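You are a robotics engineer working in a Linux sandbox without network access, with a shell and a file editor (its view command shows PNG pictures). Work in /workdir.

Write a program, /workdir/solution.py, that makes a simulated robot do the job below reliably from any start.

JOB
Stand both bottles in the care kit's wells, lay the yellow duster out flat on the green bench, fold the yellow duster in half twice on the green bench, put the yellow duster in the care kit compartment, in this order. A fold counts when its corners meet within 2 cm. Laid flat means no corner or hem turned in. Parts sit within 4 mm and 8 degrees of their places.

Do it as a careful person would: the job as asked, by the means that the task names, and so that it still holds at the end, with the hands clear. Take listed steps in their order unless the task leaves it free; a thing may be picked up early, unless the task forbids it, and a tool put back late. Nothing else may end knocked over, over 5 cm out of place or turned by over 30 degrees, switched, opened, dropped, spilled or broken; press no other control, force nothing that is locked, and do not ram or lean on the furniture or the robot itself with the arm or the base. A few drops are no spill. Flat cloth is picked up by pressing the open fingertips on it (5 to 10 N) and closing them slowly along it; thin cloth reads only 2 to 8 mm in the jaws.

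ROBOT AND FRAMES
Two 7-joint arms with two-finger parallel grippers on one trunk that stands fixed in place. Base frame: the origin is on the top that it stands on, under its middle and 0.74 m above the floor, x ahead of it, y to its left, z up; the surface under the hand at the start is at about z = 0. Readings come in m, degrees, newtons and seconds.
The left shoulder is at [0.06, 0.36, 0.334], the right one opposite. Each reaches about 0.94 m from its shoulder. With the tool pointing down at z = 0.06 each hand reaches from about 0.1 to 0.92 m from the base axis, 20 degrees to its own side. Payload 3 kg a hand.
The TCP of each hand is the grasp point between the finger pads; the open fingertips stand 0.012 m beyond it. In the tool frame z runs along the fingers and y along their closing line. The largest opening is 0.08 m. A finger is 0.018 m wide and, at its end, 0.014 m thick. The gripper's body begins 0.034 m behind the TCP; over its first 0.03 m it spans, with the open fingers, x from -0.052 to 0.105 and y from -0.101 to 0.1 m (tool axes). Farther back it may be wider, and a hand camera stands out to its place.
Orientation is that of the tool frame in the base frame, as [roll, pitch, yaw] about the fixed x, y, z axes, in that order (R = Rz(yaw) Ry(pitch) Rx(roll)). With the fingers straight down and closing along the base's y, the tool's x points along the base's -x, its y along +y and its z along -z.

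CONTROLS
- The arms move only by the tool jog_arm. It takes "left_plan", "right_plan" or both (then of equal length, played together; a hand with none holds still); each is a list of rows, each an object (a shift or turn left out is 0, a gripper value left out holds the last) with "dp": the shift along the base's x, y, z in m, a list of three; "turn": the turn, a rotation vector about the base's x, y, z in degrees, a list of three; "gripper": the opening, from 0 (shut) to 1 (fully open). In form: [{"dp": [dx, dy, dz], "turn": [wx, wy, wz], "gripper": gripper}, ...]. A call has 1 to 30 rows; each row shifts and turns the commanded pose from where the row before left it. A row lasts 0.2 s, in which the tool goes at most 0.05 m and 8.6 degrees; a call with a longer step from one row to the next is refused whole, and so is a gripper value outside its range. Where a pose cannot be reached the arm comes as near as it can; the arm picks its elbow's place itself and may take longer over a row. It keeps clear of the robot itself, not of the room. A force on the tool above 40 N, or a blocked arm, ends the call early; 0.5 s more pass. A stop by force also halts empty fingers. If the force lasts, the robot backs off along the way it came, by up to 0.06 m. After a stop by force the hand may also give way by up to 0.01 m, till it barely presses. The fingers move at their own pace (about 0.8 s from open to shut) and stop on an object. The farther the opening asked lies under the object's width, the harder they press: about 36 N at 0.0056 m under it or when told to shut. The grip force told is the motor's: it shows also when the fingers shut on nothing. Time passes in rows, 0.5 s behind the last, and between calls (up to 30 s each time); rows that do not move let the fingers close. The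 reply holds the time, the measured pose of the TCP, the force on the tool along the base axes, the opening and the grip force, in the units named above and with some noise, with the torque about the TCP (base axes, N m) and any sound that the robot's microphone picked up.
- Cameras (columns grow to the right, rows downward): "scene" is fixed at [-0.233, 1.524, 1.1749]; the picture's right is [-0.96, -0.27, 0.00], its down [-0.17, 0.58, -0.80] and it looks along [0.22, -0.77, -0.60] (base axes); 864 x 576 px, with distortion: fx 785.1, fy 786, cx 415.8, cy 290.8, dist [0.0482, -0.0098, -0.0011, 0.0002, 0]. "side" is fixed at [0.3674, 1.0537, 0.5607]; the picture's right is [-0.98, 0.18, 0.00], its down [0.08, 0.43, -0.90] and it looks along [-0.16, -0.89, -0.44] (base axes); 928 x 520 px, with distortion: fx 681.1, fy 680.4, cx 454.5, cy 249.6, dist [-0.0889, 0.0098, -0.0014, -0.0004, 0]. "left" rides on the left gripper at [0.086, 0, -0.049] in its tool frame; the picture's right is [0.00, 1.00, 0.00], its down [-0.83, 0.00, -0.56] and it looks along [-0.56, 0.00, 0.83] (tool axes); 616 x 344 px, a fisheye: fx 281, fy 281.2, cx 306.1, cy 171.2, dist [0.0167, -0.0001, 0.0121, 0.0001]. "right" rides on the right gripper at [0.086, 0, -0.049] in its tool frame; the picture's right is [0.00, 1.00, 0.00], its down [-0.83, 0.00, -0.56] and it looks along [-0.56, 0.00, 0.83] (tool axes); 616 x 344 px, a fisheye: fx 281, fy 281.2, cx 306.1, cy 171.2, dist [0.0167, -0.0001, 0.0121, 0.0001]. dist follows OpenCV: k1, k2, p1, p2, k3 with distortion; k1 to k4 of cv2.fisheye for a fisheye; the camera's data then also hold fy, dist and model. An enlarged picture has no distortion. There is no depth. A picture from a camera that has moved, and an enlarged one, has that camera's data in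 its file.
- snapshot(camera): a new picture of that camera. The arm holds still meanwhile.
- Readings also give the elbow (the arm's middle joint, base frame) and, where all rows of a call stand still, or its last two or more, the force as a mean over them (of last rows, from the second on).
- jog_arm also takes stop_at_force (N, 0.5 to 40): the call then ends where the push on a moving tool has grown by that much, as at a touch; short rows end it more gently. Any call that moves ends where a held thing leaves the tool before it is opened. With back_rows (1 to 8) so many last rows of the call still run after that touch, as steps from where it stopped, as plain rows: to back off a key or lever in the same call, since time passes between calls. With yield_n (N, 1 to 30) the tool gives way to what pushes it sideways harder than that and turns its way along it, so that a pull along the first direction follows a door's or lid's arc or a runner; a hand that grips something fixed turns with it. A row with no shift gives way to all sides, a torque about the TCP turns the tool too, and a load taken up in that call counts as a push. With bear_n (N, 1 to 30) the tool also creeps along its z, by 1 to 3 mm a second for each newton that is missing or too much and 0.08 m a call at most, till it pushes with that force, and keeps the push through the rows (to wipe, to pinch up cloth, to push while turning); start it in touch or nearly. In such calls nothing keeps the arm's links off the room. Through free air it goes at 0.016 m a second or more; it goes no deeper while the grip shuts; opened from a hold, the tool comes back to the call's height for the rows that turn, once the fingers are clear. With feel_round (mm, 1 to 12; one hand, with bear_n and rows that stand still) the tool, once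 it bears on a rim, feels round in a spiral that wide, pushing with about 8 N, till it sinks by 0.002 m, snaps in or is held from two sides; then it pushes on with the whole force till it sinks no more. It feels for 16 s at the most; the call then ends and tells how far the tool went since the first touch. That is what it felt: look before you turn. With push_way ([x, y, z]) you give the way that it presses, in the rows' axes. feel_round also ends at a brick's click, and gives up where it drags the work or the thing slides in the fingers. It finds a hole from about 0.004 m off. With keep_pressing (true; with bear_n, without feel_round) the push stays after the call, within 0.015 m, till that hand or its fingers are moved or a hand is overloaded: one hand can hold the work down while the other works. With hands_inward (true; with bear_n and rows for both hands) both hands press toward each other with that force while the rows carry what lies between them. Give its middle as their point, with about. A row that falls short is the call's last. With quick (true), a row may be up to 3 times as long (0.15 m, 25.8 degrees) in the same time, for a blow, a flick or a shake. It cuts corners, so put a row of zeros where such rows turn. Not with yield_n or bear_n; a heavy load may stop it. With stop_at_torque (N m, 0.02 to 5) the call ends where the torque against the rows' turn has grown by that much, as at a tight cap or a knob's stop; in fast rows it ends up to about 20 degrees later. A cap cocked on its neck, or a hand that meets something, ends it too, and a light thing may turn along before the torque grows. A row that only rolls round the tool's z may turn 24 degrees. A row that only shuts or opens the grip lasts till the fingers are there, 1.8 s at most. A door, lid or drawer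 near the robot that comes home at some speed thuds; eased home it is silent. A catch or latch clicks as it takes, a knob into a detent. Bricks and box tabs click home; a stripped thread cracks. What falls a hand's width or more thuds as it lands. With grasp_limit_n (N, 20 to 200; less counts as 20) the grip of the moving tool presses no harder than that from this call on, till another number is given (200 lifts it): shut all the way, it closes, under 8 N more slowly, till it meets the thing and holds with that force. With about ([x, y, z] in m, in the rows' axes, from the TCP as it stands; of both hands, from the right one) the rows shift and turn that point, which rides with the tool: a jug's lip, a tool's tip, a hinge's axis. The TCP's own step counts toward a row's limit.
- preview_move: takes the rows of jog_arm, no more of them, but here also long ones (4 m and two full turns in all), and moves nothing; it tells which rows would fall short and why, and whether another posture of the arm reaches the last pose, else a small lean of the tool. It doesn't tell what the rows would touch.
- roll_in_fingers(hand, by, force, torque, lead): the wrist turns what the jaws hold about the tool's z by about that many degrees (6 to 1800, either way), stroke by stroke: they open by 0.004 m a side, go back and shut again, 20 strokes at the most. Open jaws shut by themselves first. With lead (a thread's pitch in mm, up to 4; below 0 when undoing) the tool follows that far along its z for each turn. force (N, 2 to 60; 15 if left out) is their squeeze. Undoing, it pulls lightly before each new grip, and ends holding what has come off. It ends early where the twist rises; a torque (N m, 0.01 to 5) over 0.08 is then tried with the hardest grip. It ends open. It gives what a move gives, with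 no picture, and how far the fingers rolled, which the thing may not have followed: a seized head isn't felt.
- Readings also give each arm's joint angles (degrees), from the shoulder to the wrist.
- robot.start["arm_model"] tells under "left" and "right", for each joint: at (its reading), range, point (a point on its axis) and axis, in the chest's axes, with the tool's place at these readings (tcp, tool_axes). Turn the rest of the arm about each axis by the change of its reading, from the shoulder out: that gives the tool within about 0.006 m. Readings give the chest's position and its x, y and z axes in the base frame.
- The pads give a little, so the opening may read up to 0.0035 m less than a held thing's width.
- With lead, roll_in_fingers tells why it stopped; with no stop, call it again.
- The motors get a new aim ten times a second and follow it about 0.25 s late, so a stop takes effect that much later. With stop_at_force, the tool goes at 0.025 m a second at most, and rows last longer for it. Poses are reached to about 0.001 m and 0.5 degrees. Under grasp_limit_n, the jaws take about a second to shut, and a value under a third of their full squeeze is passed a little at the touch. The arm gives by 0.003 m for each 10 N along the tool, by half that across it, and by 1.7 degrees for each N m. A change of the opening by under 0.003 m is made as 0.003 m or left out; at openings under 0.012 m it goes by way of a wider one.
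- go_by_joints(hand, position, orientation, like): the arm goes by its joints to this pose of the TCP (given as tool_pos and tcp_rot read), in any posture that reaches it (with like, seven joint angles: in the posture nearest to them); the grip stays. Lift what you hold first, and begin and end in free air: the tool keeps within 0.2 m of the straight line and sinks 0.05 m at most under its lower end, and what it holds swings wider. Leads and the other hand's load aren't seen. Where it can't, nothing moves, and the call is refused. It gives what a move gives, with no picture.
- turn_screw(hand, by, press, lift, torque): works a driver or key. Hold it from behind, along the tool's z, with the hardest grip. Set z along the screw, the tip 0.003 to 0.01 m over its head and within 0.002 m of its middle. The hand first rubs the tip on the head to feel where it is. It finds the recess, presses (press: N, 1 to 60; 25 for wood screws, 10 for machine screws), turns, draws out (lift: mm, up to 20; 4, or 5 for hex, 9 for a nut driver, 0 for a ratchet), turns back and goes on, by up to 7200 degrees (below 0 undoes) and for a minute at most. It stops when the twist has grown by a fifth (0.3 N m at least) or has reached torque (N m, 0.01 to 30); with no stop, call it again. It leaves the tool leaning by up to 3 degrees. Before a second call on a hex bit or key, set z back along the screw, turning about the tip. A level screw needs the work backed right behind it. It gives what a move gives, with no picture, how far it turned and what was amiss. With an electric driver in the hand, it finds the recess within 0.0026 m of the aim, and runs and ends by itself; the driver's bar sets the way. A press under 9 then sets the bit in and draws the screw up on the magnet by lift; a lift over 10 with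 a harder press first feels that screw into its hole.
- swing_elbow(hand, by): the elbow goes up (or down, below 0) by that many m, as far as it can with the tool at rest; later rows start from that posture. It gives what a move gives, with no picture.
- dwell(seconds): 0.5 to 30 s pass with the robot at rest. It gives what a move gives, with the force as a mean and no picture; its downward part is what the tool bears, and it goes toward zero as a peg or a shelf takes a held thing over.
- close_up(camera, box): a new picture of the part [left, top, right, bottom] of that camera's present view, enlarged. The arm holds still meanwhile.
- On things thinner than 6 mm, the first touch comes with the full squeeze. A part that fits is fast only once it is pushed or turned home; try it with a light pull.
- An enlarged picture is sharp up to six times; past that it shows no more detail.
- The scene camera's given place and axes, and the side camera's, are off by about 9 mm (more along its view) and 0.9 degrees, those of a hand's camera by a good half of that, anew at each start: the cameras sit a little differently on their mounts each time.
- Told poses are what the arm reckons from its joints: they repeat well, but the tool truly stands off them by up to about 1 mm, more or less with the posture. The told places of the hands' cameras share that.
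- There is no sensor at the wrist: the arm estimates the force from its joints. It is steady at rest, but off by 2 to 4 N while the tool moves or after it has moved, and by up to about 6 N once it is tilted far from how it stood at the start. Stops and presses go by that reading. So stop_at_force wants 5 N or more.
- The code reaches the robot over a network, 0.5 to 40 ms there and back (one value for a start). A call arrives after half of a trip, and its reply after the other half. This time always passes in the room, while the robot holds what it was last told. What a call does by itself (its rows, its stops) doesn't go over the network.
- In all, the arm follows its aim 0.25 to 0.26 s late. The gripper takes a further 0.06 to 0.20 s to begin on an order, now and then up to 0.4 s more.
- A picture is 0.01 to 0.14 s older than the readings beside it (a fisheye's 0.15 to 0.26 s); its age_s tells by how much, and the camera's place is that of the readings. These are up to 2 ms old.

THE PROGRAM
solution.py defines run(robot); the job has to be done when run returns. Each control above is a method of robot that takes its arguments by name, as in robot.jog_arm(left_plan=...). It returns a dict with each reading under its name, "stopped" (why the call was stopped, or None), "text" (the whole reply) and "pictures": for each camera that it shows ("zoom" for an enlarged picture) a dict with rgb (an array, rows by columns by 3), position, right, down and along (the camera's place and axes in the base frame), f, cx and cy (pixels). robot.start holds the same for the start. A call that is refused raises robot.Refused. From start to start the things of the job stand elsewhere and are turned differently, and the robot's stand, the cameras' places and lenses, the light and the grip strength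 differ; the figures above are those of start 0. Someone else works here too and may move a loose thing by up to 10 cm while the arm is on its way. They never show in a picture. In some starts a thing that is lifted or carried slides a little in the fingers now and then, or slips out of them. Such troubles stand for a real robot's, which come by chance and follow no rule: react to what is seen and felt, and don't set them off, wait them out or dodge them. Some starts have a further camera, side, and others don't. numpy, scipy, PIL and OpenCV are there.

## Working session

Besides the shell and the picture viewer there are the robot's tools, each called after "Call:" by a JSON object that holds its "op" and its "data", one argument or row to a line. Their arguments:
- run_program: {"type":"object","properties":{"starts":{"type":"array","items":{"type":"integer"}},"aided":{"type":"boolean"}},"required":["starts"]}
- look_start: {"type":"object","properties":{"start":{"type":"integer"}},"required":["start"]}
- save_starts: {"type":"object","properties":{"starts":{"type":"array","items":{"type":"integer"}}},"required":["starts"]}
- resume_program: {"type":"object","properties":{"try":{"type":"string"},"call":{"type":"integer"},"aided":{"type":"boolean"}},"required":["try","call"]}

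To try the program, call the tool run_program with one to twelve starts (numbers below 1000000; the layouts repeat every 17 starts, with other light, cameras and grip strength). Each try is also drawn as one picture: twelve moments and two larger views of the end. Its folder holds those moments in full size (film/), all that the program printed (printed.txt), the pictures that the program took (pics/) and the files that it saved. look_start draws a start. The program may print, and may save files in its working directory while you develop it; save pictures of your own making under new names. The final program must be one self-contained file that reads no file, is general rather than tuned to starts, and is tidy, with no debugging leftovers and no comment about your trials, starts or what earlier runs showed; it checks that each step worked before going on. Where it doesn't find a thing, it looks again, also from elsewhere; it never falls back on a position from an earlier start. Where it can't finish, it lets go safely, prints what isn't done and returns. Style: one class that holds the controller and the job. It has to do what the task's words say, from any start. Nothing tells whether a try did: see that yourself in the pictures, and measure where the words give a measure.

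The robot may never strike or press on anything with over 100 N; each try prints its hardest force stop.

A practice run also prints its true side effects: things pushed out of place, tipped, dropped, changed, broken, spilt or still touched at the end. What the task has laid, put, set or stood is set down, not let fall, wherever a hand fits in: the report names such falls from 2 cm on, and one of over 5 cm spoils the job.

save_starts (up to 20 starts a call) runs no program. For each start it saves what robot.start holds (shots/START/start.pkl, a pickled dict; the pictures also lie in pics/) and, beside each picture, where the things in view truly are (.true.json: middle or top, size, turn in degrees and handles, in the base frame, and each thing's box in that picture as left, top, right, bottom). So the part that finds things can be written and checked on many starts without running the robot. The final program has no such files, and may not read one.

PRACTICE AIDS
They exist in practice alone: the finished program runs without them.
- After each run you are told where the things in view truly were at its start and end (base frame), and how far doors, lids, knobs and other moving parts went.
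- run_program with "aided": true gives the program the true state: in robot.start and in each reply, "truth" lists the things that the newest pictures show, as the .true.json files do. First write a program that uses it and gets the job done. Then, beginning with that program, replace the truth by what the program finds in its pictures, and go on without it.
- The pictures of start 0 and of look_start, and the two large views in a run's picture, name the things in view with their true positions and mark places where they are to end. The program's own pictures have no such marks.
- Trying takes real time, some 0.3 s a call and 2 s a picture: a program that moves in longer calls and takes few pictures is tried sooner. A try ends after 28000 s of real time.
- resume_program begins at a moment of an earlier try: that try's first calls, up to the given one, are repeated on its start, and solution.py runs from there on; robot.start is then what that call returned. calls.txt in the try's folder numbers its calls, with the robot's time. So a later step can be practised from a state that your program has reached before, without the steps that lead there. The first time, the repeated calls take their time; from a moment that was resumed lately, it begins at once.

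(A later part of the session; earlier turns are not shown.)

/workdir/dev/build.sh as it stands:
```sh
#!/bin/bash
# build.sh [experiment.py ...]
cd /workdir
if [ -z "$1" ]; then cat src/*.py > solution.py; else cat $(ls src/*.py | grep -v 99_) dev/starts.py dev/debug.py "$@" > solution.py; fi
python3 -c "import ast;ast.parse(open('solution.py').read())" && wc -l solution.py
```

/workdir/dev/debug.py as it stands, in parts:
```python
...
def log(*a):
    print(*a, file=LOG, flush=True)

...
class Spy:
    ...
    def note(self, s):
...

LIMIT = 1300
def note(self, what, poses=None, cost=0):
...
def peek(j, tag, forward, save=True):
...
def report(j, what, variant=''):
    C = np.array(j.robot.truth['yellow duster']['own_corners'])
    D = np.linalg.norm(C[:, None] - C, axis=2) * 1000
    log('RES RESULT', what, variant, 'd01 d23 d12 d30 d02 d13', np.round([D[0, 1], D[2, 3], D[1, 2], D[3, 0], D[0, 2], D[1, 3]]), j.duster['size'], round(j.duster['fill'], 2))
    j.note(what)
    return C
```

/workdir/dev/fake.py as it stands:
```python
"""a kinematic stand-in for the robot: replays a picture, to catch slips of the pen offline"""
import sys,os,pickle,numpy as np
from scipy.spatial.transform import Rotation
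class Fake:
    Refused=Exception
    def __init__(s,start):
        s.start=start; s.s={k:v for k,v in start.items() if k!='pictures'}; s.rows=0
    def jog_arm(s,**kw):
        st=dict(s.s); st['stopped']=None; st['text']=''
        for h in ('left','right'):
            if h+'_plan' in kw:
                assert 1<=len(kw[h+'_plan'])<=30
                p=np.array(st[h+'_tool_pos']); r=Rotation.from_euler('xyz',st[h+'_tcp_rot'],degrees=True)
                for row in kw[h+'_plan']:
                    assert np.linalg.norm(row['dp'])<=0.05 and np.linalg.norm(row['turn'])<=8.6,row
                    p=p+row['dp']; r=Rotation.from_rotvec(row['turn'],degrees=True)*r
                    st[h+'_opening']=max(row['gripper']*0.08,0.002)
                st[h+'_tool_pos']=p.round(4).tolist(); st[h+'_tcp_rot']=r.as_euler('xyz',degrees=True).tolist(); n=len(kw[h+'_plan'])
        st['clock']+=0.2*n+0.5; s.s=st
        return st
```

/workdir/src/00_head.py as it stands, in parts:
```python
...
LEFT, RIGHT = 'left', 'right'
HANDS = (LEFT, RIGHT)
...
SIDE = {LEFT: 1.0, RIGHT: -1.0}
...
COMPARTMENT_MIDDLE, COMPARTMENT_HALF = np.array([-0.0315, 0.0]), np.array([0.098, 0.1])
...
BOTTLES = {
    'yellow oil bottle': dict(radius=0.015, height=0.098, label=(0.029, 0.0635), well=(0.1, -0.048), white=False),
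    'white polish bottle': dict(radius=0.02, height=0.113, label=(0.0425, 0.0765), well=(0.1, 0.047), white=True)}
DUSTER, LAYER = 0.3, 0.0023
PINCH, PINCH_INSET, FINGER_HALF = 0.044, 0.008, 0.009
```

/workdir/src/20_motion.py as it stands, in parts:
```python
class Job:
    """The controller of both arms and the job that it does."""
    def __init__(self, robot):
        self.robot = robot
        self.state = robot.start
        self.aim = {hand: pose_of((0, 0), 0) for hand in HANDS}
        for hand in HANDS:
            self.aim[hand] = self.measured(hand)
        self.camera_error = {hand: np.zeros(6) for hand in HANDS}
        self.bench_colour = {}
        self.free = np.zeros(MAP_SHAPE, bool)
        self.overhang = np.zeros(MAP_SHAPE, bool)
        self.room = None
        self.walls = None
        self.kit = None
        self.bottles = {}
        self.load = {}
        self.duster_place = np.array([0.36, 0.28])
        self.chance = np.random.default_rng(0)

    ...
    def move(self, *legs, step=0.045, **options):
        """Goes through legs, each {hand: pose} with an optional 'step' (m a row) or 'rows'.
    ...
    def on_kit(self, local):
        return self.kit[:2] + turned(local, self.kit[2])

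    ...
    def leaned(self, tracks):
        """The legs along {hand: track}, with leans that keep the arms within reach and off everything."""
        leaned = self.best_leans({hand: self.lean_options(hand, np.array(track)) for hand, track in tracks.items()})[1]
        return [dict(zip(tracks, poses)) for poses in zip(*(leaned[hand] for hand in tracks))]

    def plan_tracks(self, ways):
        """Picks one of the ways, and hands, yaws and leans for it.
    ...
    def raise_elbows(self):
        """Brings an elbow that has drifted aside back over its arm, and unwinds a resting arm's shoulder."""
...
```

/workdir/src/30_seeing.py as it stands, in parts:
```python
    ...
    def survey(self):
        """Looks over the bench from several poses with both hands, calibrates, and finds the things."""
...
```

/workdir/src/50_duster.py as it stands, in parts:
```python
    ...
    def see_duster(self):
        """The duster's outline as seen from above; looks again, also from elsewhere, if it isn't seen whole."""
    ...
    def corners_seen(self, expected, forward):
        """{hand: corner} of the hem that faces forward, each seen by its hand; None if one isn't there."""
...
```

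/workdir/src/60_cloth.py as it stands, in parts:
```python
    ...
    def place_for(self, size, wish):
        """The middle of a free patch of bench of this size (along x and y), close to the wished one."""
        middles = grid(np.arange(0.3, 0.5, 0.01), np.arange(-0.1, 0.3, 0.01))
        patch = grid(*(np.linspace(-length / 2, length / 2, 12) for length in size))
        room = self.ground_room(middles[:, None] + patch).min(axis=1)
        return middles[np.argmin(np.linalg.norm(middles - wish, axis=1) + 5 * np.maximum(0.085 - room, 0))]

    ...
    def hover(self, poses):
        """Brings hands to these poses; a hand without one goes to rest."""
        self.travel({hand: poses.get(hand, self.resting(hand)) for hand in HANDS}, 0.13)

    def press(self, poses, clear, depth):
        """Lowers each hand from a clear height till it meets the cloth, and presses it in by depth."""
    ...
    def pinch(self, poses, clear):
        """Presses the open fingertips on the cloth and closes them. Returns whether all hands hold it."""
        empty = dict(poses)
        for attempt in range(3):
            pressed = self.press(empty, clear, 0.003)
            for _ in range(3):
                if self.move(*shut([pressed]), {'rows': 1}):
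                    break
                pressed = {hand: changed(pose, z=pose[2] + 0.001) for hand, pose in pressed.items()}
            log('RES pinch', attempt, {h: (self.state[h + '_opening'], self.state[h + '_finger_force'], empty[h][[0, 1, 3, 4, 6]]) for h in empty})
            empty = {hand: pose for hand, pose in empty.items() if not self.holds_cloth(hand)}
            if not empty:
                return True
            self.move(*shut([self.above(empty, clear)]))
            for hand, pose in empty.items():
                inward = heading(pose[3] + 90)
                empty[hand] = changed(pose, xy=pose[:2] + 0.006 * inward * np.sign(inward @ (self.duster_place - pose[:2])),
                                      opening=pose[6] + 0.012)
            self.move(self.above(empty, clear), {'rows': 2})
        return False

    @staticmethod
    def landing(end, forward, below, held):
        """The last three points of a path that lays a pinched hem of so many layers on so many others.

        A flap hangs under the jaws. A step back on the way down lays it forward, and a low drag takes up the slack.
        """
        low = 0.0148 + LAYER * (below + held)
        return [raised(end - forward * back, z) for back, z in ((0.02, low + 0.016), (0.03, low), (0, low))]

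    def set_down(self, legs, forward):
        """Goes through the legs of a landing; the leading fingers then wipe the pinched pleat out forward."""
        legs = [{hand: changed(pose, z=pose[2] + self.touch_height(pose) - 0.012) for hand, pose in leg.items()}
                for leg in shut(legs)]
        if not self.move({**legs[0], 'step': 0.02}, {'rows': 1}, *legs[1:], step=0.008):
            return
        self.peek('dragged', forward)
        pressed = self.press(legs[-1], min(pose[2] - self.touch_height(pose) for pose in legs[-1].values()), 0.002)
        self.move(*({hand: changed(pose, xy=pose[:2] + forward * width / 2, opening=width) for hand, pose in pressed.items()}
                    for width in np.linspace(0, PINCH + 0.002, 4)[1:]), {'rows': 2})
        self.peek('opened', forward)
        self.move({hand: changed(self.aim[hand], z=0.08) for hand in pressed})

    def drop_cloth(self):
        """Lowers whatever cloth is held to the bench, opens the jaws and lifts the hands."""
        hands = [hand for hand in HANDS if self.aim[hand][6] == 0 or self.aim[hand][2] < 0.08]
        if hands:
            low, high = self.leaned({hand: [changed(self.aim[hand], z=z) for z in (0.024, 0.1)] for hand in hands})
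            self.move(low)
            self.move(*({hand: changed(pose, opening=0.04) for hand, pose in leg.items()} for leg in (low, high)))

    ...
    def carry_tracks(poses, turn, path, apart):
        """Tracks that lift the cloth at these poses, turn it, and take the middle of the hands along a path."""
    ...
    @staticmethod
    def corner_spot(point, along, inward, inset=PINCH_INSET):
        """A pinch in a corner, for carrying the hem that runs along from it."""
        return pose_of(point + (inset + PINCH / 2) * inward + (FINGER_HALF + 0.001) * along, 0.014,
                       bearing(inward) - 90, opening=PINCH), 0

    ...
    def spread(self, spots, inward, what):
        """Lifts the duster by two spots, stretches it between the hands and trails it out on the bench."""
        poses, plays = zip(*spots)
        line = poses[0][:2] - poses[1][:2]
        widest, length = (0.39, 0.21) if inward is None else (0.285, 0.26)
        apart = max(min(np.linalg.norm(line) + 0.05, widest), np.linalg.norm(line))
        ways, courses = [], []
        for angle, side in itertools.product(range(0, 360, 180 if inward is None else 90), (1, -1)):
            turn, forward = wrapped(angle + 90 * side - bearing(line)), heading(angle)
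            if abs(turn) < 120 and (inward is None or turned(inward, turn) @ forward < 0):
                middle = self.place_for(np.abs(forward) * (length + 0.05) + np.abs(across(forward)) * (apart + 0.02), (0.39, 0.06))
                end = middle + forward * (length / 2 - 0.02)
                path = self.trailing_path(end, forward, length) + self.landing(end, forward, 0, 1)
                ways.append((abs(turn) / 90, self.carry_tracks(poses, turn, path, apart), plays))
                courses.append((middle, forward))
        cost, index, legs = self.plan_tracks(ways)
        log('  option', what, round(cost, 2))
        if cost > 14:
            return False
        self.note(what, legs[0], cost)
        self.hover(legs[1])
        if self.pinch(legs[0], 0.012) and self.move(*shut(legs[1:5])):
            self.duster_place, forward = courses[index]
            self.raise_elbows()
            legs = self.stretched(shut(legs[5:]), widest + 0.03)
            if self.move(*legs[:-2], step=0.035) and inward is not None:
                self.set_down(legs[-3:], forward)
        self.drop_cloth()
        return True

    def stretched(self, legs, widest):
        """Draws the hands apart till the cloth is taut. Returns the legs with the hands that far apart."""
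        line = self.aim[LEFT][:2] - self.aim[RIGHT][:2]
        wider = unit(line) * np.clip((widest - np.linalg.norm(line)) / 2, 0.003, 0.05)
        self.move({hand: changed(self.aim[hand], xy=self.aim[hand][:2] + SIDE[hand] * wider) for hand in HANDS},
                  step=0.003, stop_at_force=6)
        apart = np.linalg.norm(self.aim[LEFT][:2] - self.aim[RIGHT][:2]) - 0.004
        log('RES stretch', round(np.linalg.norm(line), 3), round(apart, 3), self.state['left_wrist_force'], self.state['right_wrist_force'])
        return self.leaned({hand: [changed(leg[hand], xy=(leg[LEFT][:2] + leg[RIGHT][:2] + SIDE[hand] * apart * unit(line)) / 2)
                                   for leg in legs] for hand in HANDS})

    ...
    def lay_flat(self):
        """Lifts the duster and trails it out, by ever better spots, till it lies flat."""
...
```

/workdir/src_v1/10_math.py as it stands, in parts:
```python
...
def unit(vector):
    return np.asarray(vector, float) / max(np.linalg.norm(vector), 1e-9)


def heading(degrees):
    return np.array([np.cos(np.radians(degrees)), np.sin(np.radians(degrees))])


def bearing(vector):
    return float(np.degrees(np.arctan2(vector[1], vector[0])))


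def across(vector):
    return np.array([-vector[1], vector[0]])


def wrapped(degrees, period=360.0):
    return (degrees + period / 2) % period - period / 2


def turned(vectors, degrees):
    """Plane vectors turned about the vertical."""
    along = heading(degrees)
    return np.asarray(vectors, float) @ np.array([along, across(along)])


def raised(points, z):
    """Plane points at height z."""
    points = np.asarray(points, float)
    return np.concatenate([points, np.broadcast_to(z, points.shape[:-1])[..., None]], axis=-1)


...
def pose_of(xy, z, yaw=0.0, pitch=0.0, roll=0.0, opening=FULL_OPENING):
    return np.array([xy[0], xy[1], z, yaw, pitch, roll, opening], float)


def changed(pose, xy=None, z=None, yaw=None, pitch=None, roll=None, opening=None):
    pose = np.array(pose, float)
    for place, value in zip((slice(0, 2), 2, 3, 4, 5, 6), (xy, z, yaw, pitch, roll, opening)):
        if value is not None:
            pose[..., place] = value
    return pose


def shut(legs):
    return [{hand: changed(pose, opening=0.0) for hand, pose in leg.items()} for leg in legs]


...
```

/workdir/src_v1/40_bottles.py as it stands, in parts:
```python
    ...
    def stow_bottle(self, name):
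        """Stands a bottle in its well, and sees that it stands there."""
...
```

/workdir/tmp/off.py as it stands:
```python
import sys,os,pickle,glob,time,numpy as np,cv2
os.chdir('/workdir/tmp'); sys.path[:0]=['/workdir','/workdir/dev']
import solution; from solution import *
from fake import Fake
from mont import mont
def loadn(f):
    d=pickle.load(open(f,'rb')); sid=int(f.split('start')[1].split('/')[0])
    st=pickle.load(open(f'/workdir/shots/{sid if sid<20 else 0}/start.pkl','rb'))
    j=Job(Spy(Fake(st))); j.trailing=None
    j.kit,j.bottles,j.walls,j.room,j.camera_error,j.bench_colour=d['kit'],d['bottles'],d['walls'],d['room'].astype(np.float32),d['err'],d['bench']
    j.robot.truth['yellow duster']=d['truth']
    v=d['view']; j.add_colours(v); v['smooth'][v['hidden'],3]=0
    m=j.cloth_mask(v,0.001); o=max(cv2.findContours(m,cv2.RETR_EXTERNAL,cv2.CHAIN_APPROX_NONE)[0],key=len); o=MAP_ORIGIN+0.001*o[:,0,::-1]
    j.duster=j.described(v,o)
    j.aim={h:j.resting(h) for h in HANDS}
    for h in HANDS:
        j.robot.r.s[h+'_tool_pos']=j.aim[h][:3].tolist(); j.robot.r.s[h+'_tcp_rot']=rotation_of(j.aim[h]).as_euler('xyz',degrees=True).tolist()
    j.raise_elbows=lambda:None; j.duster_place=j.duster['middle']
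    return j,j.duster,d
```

```bash
cd /workdir; python3 - <<'E'
s=open('src/60_cloth.py').read()
s=s.replace("""    def landing(end, forward, below, held):""","""    def landing(end, forward, below, held, drag):""")
s=s.replace("((0.02, low + 0.016), (0.03, low), (0, low))","((drag - 0.009, low + 0.015), (drag, low), (0, low))")
s=s.replace("self.landing(end, forward, 0, 1)","self.landing(end, forward, 0, 1, 0.03)")
s=s.replace("""        self.move(*({hand: changed(pose, xy=pose[:2] + forward * width / 2, opening=width) for hand, pose in pressed.items()}
                    for width in np.linspace(0, PINCH + 0.002, 4)[1:]), {'rows': 2})
""","""        widths = {hand: self.pinch_width[hand] + 0.002 for hand in pressed}
        self.move(*({hand: changed(pose, xy=pose[:2] + forward * widths[hand] * share / 2, opening=widths[hand] * share)
                     for hand, pose in pressed.items()} for share in (1 / 3, 2 / 3, 1)), {'rows': 2})
""")
s=s.replace("""            pressed = self.press(empty, clear, 0.003)
""","""            pressed = self.press(empty, clear, 0.003)
            self.pinch_width.update({hand: pose[6] for hand, pose in empty.items()})
""")
s=s.replace("""    def corner_spot(point, along, inward, inset=PINCH_INSET):
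        \"\"\"A pinch in a corner, for carrying the hem that runs along from it.\"\"\"
        return pose_of(point + (inset + PINCH / 2) * inward + (FINGER_HALF + 0.001) * along, 0.014,
                       bearing(inward) - 90, opening=PINCH), 0""","""    def corner_spot(point, along, inward, aside=FINGER_HALF + 0.001, width=PINCH):
        \"\"\"A pinch in a corner, for carrying the hem that runs along from it.\"\"\"
        return pose_of(point + (PINCH_INSET + width / 2) * inward + aside * along, 0.014,
                       bearing(inward) - 90, opening=width), 0""")
s=s.replace("""        return self.leaned({hand: [changed(leg[hand], xy=(leg[LEFT][:2] + leg[RIGHT][:2] + SIDE[hand] * apart * unit(line)) / 2)
                                   for leg in legs] for hand in HANDS})""","""        return self.leaned({hand: [changed(leg[hand], xy=(leg[LEFT][:2] + leg[RIGHT][:2] + SIDE[hand] * apart * unit(line)) / 2)
                                   for leg in legs] for hand in HANDS})""")
open('src/60_cloth.py','w').write(s)
s=open('src/20_motion.py').read()
s=s.replace("        self.load = {}\n","        self.load = {}\n        self.pinch_width = {}\n")
open('src/20_motion.py','w').write(s)
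E
cat > src/70_fold.py <<'E'

    # ------------------------------------------------------------------ folding the duster

    def plan_fold(self, duster, angles, layers, asides):
        """Legs that lift a hem, lay half the cloth down and bring the hem over it; and where corners are expected."""
        frame, ways, plans = duster['frame'], [], []
        for one, other in ((0, 1), (1, 2), (2, 3), (3, 0)):
            along, width = unit(frame[other] - frame[one]), np.linalg.norm(frame[other] - frame[one])
            inward, length = across(along), np.linalg.norm(frame[one] - frame[one - 1]) - 0.004
            if length < width - 0.05:
                continue
            poses = [self.corner_spot(frame[index], way * along, inward, asides[index], self.V['w'][layers - 1])[0] for index, way in ((one, 1), (other, -1))]
            for angle in angles:
                forward, turn = heading(angle), wrapped(angle - bearing(-inward))
                if abs(turn) > 120:
                    continue
                size = np.abs(forward) * (length / 2 + 0.05) + np.abs(across(forward)) * width
                hem = self.place_for(size, (0.39, 0.04)) + forward * length / 4
                crease = hem - forward * length / 2 + turned(along, turn) * (asides[one] - asides[other]) / 2
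                hang, upper = length - PINCH + 0.012, length / 2 - PINCH - PINCH_INSET
                radius, ground = upper + self.V['delta'][layers - 1], 0.012 + LAYER * layers
                arc = [(radius * np.cos(slope), ground + radius * np.sin(slope)) for slope in np.radians([70, 50, 30])]
                path = [raised(crease + forward * ahead, z) for ahead, z in (
                    (length / 2 + 0.015, hang + 0.035), (length / 2 - 0.02, hang - 0.005), (-0.03, upper + 0.005), *arc)]
                path += self.landing(crease + forward * (upper + 0.008), forward, layers, layers, 0.02)
                apart = np.linalg.norm(poses[0][:2] - poses[1][:2])
                ways.append((abs(turn) / 60, self.carry_tracks(poses, turn, path, apart), (0, 0)))
                aside = turned(along, turn) * width / 2
                plans.append((frame[[one, other]], inward, [hem - aside, hem + aside], forward))
        cost, index, legs = self.plan_tracks(ways)
        self.note('fold', legs[0], cost)
        corners, inward, targets, forward = plans[index]
        return legs, dict(zip(legs[0], corners)), inward, dict(zip(legs[0], targets)), forward

    def fold(self, duster, angles, layers, asides):
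        """Folds the duster, of so many layers, in half toward one of these bearings."""
        legs, corners, inward, targets, forward = self.plan_fold(duster, angles, layers, asides)
        self.hover(legs[1])
        seen = self.corners_seen(corners, -inward)
        if seen is None:
            return False
        if not self.pinch({hand: changed(pose, xy=pose[:2] + seen[hand] - corners[hand]) for hand, pose in legs[0].items()}, 0.016):
            return self.drop_cloth()
        self.peek('pinched', -inward)
        line = np.subtract(*(self.aim[hand][:2] for hand in legs[0]))
        wider = (np.linalg.norm(line) - np.linalg.norm(np.subtract(*(pose[:2] for pose in legs[0].values())))) / 2
        for leg in legs:
            first, second = leg.values()
            shift = wider * unit(first[:2] - second[:2])
            first[:2], second[:2] = first[:2] + shift, second[:2] - shift
        if not self.move(*shut(legs[1:5]), step=0.03):
            return self.drop_cloth()
        legs = self.stretched(shut(legs[5:]), np.linalg.norm(line) + 0.02) if layers == 1 else shut(legs[5:])
        if not self.move(*legs[:2], {'rows': 1}, step=0.025):
            return self.drop_cloth()
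        self.duster_place = np.mean(list(targets.values()), axis=0) - 0.075 * forward
        seen = self.corners_seen(targets, forward) or targets
        drift = np.mean([seen[hand] - targets[hand] for hand in seen], axis=0)
        shift = {hand: forward * (forward @ (seen[hand] - targets[hand])) + drift - forward * (forward @ drift) for hand in seen}
        legs = [{hand: changed(pose, xy=pose[:2] + shift[hand]) for hand, pose in leg.items()} for leg in legs[2:]]
        log('RES lower', seen)
        if self.move(*legs[:-2], step=0.02):
            self.peek('trailed', forward)
            self.set_down(legs[-3:], forward)
        self.drop_cloth()
        return True

    # ------------------------------------------------------------------ putting the duster away

    def put_away(self, duster, index, mode):
        """Lifts the folded duster by the corner in which its own four meet and trails it into the compartment."""
        frame, middle, ways, courses = duster['frame'], self.on_kit(COMPARTMENT_MIDDLE), [], []
        width = self.V['w'][2]
        if mode == 'corner':
            grips = [(frame[index], 0.016, range(45, 360, 90))]
        else:
            grips = [((frame[index] + frame[(index + way) % 4]) / 2, PINCH_INSET + 0.002, range(0, 360, 90)) for way in (1, -1)]
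        for edge, inset, angles in grips:
            inward, half = unit(duster['middle'] - edge), np.linalg.norm(duster['middle'] - edge)
            pose = pose_of(edge + (inset + width / 2) * inward, 0.014, bearing(inward) - 90, opening=width)
            for angle in self.kit[2] + np.array(angles):
                forward, turn = heading(angle), wrapped(angle - bearing(-inward))
                end, hang = middle + forward * (half - inset - width + 0.005), 2 * half - inset - width + 0.008
                path = [raised(end - forward * back, z) for back, z in (
                    (hang, hang + 0.17), (hang + 0.005, hang + 0.025), (hang / 2, hang / 2 + 0.03))]
                path += self.landing(end, forward, 0, 4, 0.015)
                ways.append((abs(turn) / 200, self.carry_tracks([pose], turn, path, None), [0]))
                courses.append((forward, inward))
        cost, index, legs = self.plan_tracks(ways)
        forward, inward = courses[index]
        self.note('away', legs[0], cost)
        self.hover(legs[1])
        if self.pinch(legs[0], 0.025) and self.move(*shut(legs[1:5]), step=0.03):
            self.duster_place = middle
            self.peek('hang', forward)
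            if self.move(*shut(legs[5:-3]), step=0.025):
                self.set_down(legs[-3:], forward)
        self.drop_cloth()
E
cat > dev/e_fold.py <<'E'
import random
def finish(j, d, rng):
    j.V = V = dict(delta=(rng.choice([0, 0.005, 0.01]), rng.choice([0, 0.005])), w=(0.044, rng.choice([0.044, 0.056]), rng.choice([0.05, 0.06])), side=rng.choice([0.018, 0.028]), mode=rng.choice(['corner', 'edge']))
    log('RES V', V)
    j.peeking = True
    j.fold(d, (90, 270), 1, [0.01] * 4); d = j.see_duster(); C = report(j, 'F1', V['delta'][0])[:, :2]
    D = np.sort(np.linalg.norm(C[:, None] - C, axis=2), axis=1)[:, 1]
    if not (0.11 < d['size'][0] < 0.2 and d['size'][1] > 0.25) or D.max() > 0.03: return False
    asides = []
    for k, p in enumerate(d['frame']):
        near = C[np.linalg.norm(C - p, axis=1) < 0.06]
        short = min((d['frame'][(k + 1) % 4] - p, d['frame'][k - 1] - p), key=np.linalg.norm)
        asides.append(V['side'] if not len(near) else 0.011 + ((near - p) @ unit(short)).max())
    j.fold(d, (0, 180), 2, asides); d = j.see_duster(); C = report(j, 'F2', (V['delta'][1], V['w'][1], V['side']))
    if not d['size'][1] < 0.21 or np.ptp(C[:, :2], axis=0).max() > 0.04: return False
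    j.put_away(d, int(np.argmin(np.linalg.norm(d['frame'] - C[:, :2].mean(axis=0), axis=1))), V['mode'])
    d = j.see_duster(); report(j, 'PUT', (V['mode'], V['w'][2]))
    return True

def run(robot):
    j = Job(Spy(robot))
    rng = random.Random(j.robot.id + 200)
    j.survey()
    for name in BOTTLES:
        try: j.stow_bottle(name)
        except Trouble as t: log('RES trouble', t)
    while time.time() - j.robot.t0 < LIMIT:
        try:
            j.peeking = False
            d = j.lay_flat()
            j.note('FLAT')
            if finish(j, d, rng): break
        except TimeUp:
            break
        except Trouble as t:
            log('RES trouble', t)
            j.drop_cloth()
            j.raise_elbows()
E
sed -i 's/^LIMIT = 1300/LIMIT = 1700/' dev/debug.py; dev/build.sh dev/e_fold.py
cat > tmp/off3.py <<'E'
from off import *
import random
j,d,_=loadn('/workdir/runs/013_start13/n09.pkl')
j.corners_seen=lambda e,f:e
j.V=dict(delta=(0,0),w=(0.044,0.056,0.05))
j.fold(d,(90,270),1,[0.01]*4)
h=dict(d,frame=np.array([[0.54,0.1],[0.24,0.1],[0.24,-0.05],[0.54,-0.05]]))
j.fold(h,(0,180),2,[0.01,0.01,0.028,0.028])
h=dict(d,frame=np.array([[0.45,0.1],[0.3,0.1],[0.3,-0.05],[0.45,-0.05]]),size=np.array([.15,.15]),middle=np.array([0.375,0.025]))
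for m in ('corner','edge'): j.put_away(h,1,m)
n=[0]
def see():
    n[0]+=1
    if n[0]>2: raise TimeUp
    return d
j.see_duster=see
try: j.lay_flat()
except TimeUp: pass
E
cd tmp; python3 off3.py; grep -E "RES note|!!" log.txt
```

```text
1459 solution.py
RES note 1 fold 0.2 1.099 1.0 call 0 rt 1
  !! None [''] q=[22.2, 18.3, 5.3, 100.6, -1.9, 61.3, 28.2] [-20.4, -32.2, 3.3, 159.1, 2.2, 53.0, -19.0]
  !! None [''] q=[22.2, 18.3, 5.3, 100.6, -1.9, 61.3, 28.2] [-20.4, -32.2, 3.3, 159.1, 2.2, 53.0, -19.0]
  !! None [''] q=[22.2, 18.3, 5.3, 100.6, -1.9, 61.3, 28.2] [-20.4, -32.2, 3.3, 159.1, 2.2, 53.0, -19.0]
  !! None [''] q=[22.2, 18.3, 5.3, 100.6, -1.9, 61.3, 28.2] [-20.4, -32.2, 3.3, 159.1, 2.2, 53.0, -19.0]
  !! None [''] q=[22.2, 18.3, 5.3, 100.6, -1.9, 61.3, 28.2] [-20.4, -32.2, 3.3, 159.1, 2.2, 53.0, -19.0]
  !! None [''] q=[22.2, 18.3, 5.3, 100.6, -1.9, 61.3, 28.2] [-20.4, -32.2, 3.3, 159.1, 2.2, 53.0, -19.0]
  !! None [''] q=[22.2, 18.3, 5.3, 100.6, -1.9, 61.3, 28.2] [-20.4, -32.2, 3.3, 159.1, 2.2, 53.0, -19.0]
  !! None [''] q=[22.2, 18.3, 5.3, 100.6, -1.9, 61.3, 28.2] [-20.4, -32.2, 3.3, 159.1, 2.2, 53.0, -19.0]
  !! None [''] q=[22.2, 18.3, 5.3, 100.6, -1.9, 61.3, 28.2] [-20.4, -32.2, 3.3, 159.1, 2.2, 53.0, -19.0]
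  !! None [''] q=[22.2, 18.3, 5.3, 100.6, -1.9, 61.3, 28.2] [-20.4, -32.2, 3.3, 159.1, 2.2, 53.0, -19.0]
  !! None [''] q=[22.2, 18.3, 5.3, 100.6, -1.9, 61.3, 28.2] [-20.4, -32.2, 3.3, 159.1, 2.2, 53.0, -19.0]
  !! None [''] q=[22.2, 18.3, 5.3, 100.6, -1.9, 61.3, 28.2] [-20.4, -32.2, 3.3, 159.1, 2.2, 53.0, -19.0]
  !! None [''] q=[22.2, 18.3, 5.3, 100.6, -1.9, 61.3, 28.2] [-20.4, -32.2, 3.3, 159.1, 2.2, 53.0, -19.0]
  !! None [''] q=[22.2, 18.3, 5.3, 100.6, -1.9, 61.3, 28.2] [-20.4, -32.2, 3.3, 159.1, 2.2, 53.0, -19.0]
  !! None [''] q=[22.2, 18.3, 5.3, 100.6, -1.9, 61.3, 28.2] [-20.4, -32.2, 3.3, 159.1, 2.2, 53.0, -19.0]
  !! None [''] q=[22.2, 18.3, 5.3, 100.6, -1.9, 61.3, 28.2] [-20.4, -32.2, 3.3, 159.1, 2.2, 53.0, -19.0]
  !! None [''] q=[22.2, 18.3, 5.3, 100.6, -1.9, 61.3, 28.2] [-20.4, -32.2, 3.3, 159.1, 2.2, 53.0, -19.0]
RES note 2 fold 6.1 1.099 1.0 call 17 rt 1
  !! None [''] q=[22.2, 18.3, 5.3, 100.6, -1.9, 61.3, 28.2] [-20.4, -32.2, 3.3, 159.1, 2.2, 53.0, -19.0]
  !! None [''] q=[22.2, 18.3, 5.3, 100.6, -1.9, 61.3, 28.2] [-20.4, -32.2, 3.3, 159.1, 2.2, 53.0, -19.0]
  !! None [''] q=[22.2, 18.3, 5.3, 100.6, -1.9, 61.3, 28.2] [-20.4, -32.2, 3.3, 159.1, 2.2, 53.0, -19.0]
  !! None [''] q=[22.2, 18.3, 5.3, 100.6, -1.9, 61.3, 28.2] [-20.4, -32.2, 3.3, 159.1, 2.2, 53.0, -19.0]
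  !! None [''] q=[22.2, 18.3, 5.3, 100.6, -1.9, 61.3, 28.2] [-20.4, -32.2, 3.3, 159.1, 2.2, 53.0, -19.0]
  !! None [''] q=[22.2, 18.3, 5.3, 100.6, -1.9, 61.3, 28.2] [-20.4, -32.2, 3.3, 159.1, 2.2, 53.0, -19.0]
  !! None [''] q=[22.2, 18.3, 5.3, 100.6, -1.9, 61.3, 28.2] [-20.4, -32.2, 3.3, 159.1, 2.2, 53.0, -19.0]
  !! None [''] q=[22.2, 18.3, 5.3, 100.6, -1.9, 61.3, 28.2] [-20.4, -32.2, 3.3, 159.1, 2.2, 53.0, -19.0]
  !! None [''] q=[22.2, 18.3, 5.3, 100.6, -1.9, 61.3, 28.2] [-20.4, -32.2, 3.3, 159.1, 2.2, 53.0, -19.0]
  !! None [''] q=[22.2, 18.3, 5.3, 100.6, -1.9, 61.3, 28.2] [-20.4, -32.2, 3.3, 159.1, 2.2, 53.0, -19.0]
  !! None [''] q=[22.2, 18.3, 5.3, 100.6, -1.9, 61.3, 28.2] [-20.4, -32.2, 3.3, 159.1, 2.2, 53.0, -19.0]
  !! None [''] q=[22.2, 18.3, 5.3, 100.6, -1.9, 61.3, 28.2] [-20.4, -32.2, 3.3, 159.1, 2.2, 53.0, -19.0]
  !! None [''] q=[22.2, 18.3, 5.3, 100.6, -1.9, 61.3, 28.2] [-20.4, -32.2, 3.3, 159.1, 2.2, 53.0, -19.0]
  !! None [''] q=[22.2, 18.3, 5.3, 100.6, -1.9, 61.3, 28.2] [-20.4, -32.2, 3.3, 159.1, 2.2, 53.0, -19.0]
  !! None [''] q=[22.2, 18.3, 5.3, 100.6, -1.9, 61.3, 28.2] [-20.4, -32.2, 3.3, 159.1, 2.2, 53.0, -19.0]
  !! None [''] q=[22.2, 18.3, 5.3, 100.6, -1.9, 61.3, 28.2] [-20.4, -32.2, 3.3, 159.1, 2.2, 53.0, -19.0]
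  !! None [''] q=[22.2, 18.3, 5.3, 100.6, -1.9, 61.3, 28.2] [-20.4, -32.2, 3.3, 159.1, 2.2, 53.0, -19.0]
RES note 3 away 8.4 1.099 1.0 call 34 rt 1
  !! None [''] q=[22.2, 18.3, 5.3, 100.6, -1.9, 61.3, 28.2] [-20.4, -32.2, 3.3, 159.1, 2.2, 53.0, -19.0]
  !! None [''] q=[22.2, 18.3, 5.3, 100.6, -1.9, 61.3, 28.2] [-20.4, -32.2, 3.3, 159.1, 2.2, 53.0, -19.0]
  !! None [''] q=[22.2, 18.3, 5.3, 100.6, -1.9, 61.3, 28.2] [-20.4, -32.2, 3.3, 159.1, 2.2, 53.0, -19.0]
  !! None [''] q=[22.2, 18.3, 5.3, 100.6, -1.9, 61.3, 28.2] [-20.4, -32.2, 3.3, 159.1, 2.2, 53.0, -19.0]
  !! None [''] q=[22.2, 18.3, 5.3, 100.6, -1.9, 61.3, 28.2] [-20.4, -32.2, 3.3, 159.1, 2.2, 53.0, -19.0]
  !! None [''] q=[22.2, 18.3, 5.3, 100.6, -1.9, 61.3, 28.2] [-20.4, -32.2, 3.3, 159.1, 2.2, 53.0, -19.0]
  !! None [''] q=[22.2, 18.3, 5.3, 100.6, -1.9, 61.3, 28.2] [-20.4, -32.2, 3.3, 159.1, 2.2, 53.0, -19.0]
  !! None [''] q=[22.2, 18.3, 5.3, 100.6, -1.9, 61.3, 28.2] [-20.4, -32.2, 3.3, 159.1, 2.2, 53.0, -19.0]
  !! None [''] q=[22.2, 18.3, 5.3, 100.6, -1.9, 61.3, 28.2] [-20.4, -32.2, 3.3, 159.1, 2.2, 53.0, -19.0]
  !! None [''] q=[22.2, 18.3, 5.3, 100.6, -1.9, 61.3, 28.2] [-20.4, -32.2, 3.3, 159.1, 2.2, 53.0, -19.0]
  !! None [''] q=[22.2, 18.3, 5.3, 100.6, -1.9, 61.3, 28.2] [-20.4, -32.2, 3.3, 159.1, 2.2, 53.0, -19.0]
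  !! None [''] q=[22.2, 18.3, 5.3, 100.6, -1.9, 61.3, 28.2] [-20.4, -32.2, 3.3, 159.1, 2.2, 53.0, -19.0]
  !! None [''] q=[22.2, 18.3, 5.3, 100.6, -1.9, 61.3, 28.2] [-20.4, -32.2, 3.3, 159.1, 2.2, 53.0, -19.0]
RES note 4 away 1.2 1.099 1.0 call 47 rt 1
  !! None [''] q=[22.2, 18.3, 5.3, 100.6, -1.9, 61.3, 28.2] [-20.4, -32.2, 3.3, 159.1, 2.2, 53.0, -19.0]
  !! None [''] q=[22.2, 18.3, 5.3, 100.6, -1.9, 61.3, 28.2] [-20.4, -32.2, 3.3, 159.1, 2.2, 53.0, -19.0]
  !! None [''] q=[22.2, 18.3, 5.3, 100.6, -1.9, 61.3, 28.2] [-20.4, -32.2, 3.3, 159.1, 2.2, 53.0, -19.0]
  !! None [''] q=[22.2, 18.3, 5.3, 100.6, -1.9, 61.3, 28.2] [-20.4, -32.2, 3.3, 159.1, 2.2, 53.0, -19.0]
  !! None [''] q=[22.2, 18.3, 5.3, 100.6, -1.9, 61.3, 28.2] [-20.4, -32.2, 3.3, 159.1, 2.2, 53.0, -19.0]
  !! None [''] q=[22.2, 18.3, 5.3, 100.6, -1.9, 61.3, 28.2] [-20.4, -32.2, 3.3, 159.1, 2.2, 53.0, -19.0]
  !! None [''] q=[22.2, 18.3, 5.3, 100.6, -1.9, 61.3, 28.2] [-20.4, -32.2, 3.3, 159.1, 2.2, 53.0, -19.0]
  !! None [''] q=[22.2, 18.3, 5.3, 100.6, -1.9, 61.3, 28.2] [-20.4, -32.2, 3.3, 159.1, 2.2, 53.0, -19.0]
  !! None [''] q=[22.2, 18.3, 5.3, 100.6, -1.9, 61.3, 28.2] [-20.4, -32.2, 3.3, 159.1, 2.2, 53.0, -19.0]
  !! None [''] q=[22.2, 18.3, 5.3, 100.6, -1.9, 61.3, 28.2] [-20.4, -32.2, 3.3, 159.1, 2.2, 53.0, -19.0]
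  !! None [''] q=[22.2, 18.3, 5.3, 100.6, -1.9, 61.3, 28.2] [-20.4, -32.2, 3.3, 159.1, 2.2, 53.0, -19.0]
  !! None [''] q=[22.2, 18.3, 5.3, 100.6, -1.9, 61.3, 28.2] [-20.4, -32.2, 3.3, 159.1, 2.2, 53.0, -19.0]
  !! None [''] q=[22.2, 18.3, 5.3, 100.6, -1.9, 61.3, 28.2] [-20.4, -32.2, 3.3, 159.1, 2.2, 53.0, -19.0]
RES note 5 corners 5.4 1.099 1.0 call 60 rt 2
  !! None [''] q=[22.2, 18.3, 5.3, 100.6, -1.9, 61.3, 28.2] [-20.4, -32.2, 3.3, 159.1, 2.2, 53.0, -19.0]
  !! None [''] q=[22.2, 18.3, 5.3, 100.6, -1.9, 61.3, 28.2] [-20.4, -32.2, 3.3, 159.1, 2.2, 53.0, -19.0]
  !! None [''] q=[22.2, 18.3, 5.3, 100.6, -1.9, 61.3, 28.2] [-20.4, -32.2, 3.3, 159.1, 2.2, 53.0, -19.0]
  !! None [''] q=[22.2, 18.3, 5.3, 100.6, -1.9, 61.3, 28.2] [-20.4, -32.2, 3.3, 159.1, 2.2, 53.0, -19.0]
  !! None [''] q=[22.2, 18.3, 5.3, 100.6, -1.9, 61.3, 28.2] [-20.4, -32.2, 3.3, 159.1, 2.2, 53.0, -19.0]
  !! None [''] q=[22.2, 18.3, 5.3, 100.6, -1.9, 61.3, 28.2] [-20.4, -32.2, 3.3, 159.1, 2.2, 53.0, -19.0]
  !! None [''] q=[22.2, 18.3, 5.3, 100.6, -1.9, 61.3, 28.2] [-20.4, -32.2, 3.3, 159.1, 2.2, 53.0, -19.0]
  !! None [''] q=[22.2, 18.3, 5.3, 100.6, -1.9, 61.3, 28.2] [-20.4, -32.2, 3.3, 159.1, 2.2, 53.0, -19.0]
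  !! None [''] q=[22.2, 18.3, 5.3, 100.6, -1.9, 61.3, 28.2] [-20.4, -32.2, 3.3, 159.1, 2.2, 53.0, -19.0]
  !! None [''] q=[22.2, 18.3, 5.3, 100.6, -1.9, 61.3, 28.2] [-20.4, -32.2, 3.3, 159.1, 2.2, 53.0, -19.0]
  !! None [''] q=[22.2, 18.3, 5.3, 100.6, -1.9, 61.3, 28.2] [-20.4, -32.2, 3.3, 159.1, 2.2, 53.0, -19.0]
  !! None [''] q=[22.2, 18.3, 5.3, 100.6, -1.9, 61.3, 28.2] [-20.4, -32.2, 3.3, 159.1, 2.2, 53.0, -19.0]
  !! None [''] q=[22.2, 18.3, 5.3, 100.6, -1.9, 61.3, 28.2] [-20.4, -32.2, 3.3, 159.1, 2.2, 53.0, -19.0]
  !! None [''] q=[22.2, 18.3, 5.3, 100.6, -1.9, 61.3, 28.2] [-20.4, -32.2, 3.3, 159.1, 2.2, 53.0, -19.0]
  !! None [''] q=[22.2, 18.3, 5.3, 100.6, -1.9, 61.3, 28.2] [-20.4, -32.2, 3.3, 159.1, 2.2, 53.0, -19.0]
  !! None [''] q=[22.2, 18.3, 5.3, 100.6, -1.9, 61.3, 28.2] [-20.4, -32.2, 3.3, 159.1, 2.2, 53.0, -19.0]
RES note 6 corners 2.0 1.099 1.0 call 76 rt 2
  !! None [''] q=[22.2, 18.3, 5.3, 100.6, -1.9, 61.3, 28.2] [-20.4, -32.2, 3.3, 159.1, 2.2, 53.0, -19.0]
  !! None [''] q=[22.2, 18.3, 5.3, 100.6, -1.9, 61.3, 28.2] [-20.4, -32.2, 3.3, 159.1, 2.2, 53.0, -19.0]
  !! None [''] q=[22.2, 18.3, 5.3, 100.6, -1.9, 61.3, 28.2] [-20.4, -32.2, 3.3, 159.1, 2.2, 53.0, -19.0]
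  !! None [''] q=[22.2, 18.3, 5.3, 100.6, -1.9, 61.3, 28.2] [-20.4, -32.2, 3.3, 159.1, 2.2, 53.0, -19.0]
  !! None [''] q=[22.2, 18.3, 5.3, 100.6, -1.9, 61.3, 28.2] [-20.4, -32.2, 3.3, 159.1, 2.2, 53.0, -19.0]
  !! None [''] q=[22.2, 18.3, 5.3, 100.6, -1.9, 61.3, 28.2] [-20.4, -32.2, 3.3, 159.1, 2.2, 53.0, -19.0]
  !! None [''] q=[22.2, 18.3, 5.3, 100.6, -1.9, 61.3, 28.2] [-20.4, -32.2, 3.3, 159.1, 2.2, 53.0, -19.0]
  !! None [''] q=[22.2, 18.3, 5.3, 100.6, -1.9, 61.3, 28.2] [-20.4, -32.2, 3.3, 159.1, 2.2, 53.0, -19.0]
  !! None [''] q=[22.2, 18.3, 5.3, 100.6, -1.9, 61.3, 28.2] [-20.4, -32.2, 3.3, 159.1, 2.2, 53.0, -19.0]
  !! None [''] q=[22.2, 18.3, 5.3, 100.6, -1.9, 61.3, 28.2] [-20.4, -32.2, 3.3, 159.1, 2.2, 53.0, -19.0]
  !! None [''] q=[22.2, 18.3, 5.3, 100.6, -1.9, 61.3, 28.2] [-20.4, -32.2, 3.3, 159.1, 2.2, 53.0, -19.0]
  !! None [''] q=[22.2, 18.3, 5.3, 100.6, -1.9, 61.3, 28.2] [-20.4, -32.2, 3.3, 159.1, 2.2, 53.0, -19.0]
  !! None [''] q=[22.2, 18.3, 5.3, 100.6, -1.9, 61.3, 28.2] [-20.4, -32.2, 3.3, 159.1, 2.2, 53.0, -19.0]
  !! None [''] q=[22.2, 18.3, 5.3, 100.6, -1.9, 61.3, 28.2] [-20.4, -32.2, 3.3, 159.1, 2.2, 53.0, -19.0]
  !! None [''] q=[22.2, 18.3, 5.3, 100.6, -1.9, 61.3, 28.2] [-20.4, -32.2, 3.3, 159.1, 2.2, 53.0, -19.0]
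  !! None [''] q=[22.2, 18.3, 5.3, 100.6, -1.9, 61.3, 28.2] [-20.4, -32.2, 3.3, 159.1, 2.2, 53.0, -19.0]
```

```bash
cd /workdir; sed -i "s/st\['text'\]=''/st['text']='clock'/" dev/fake.py
```

```text
(no output)
```

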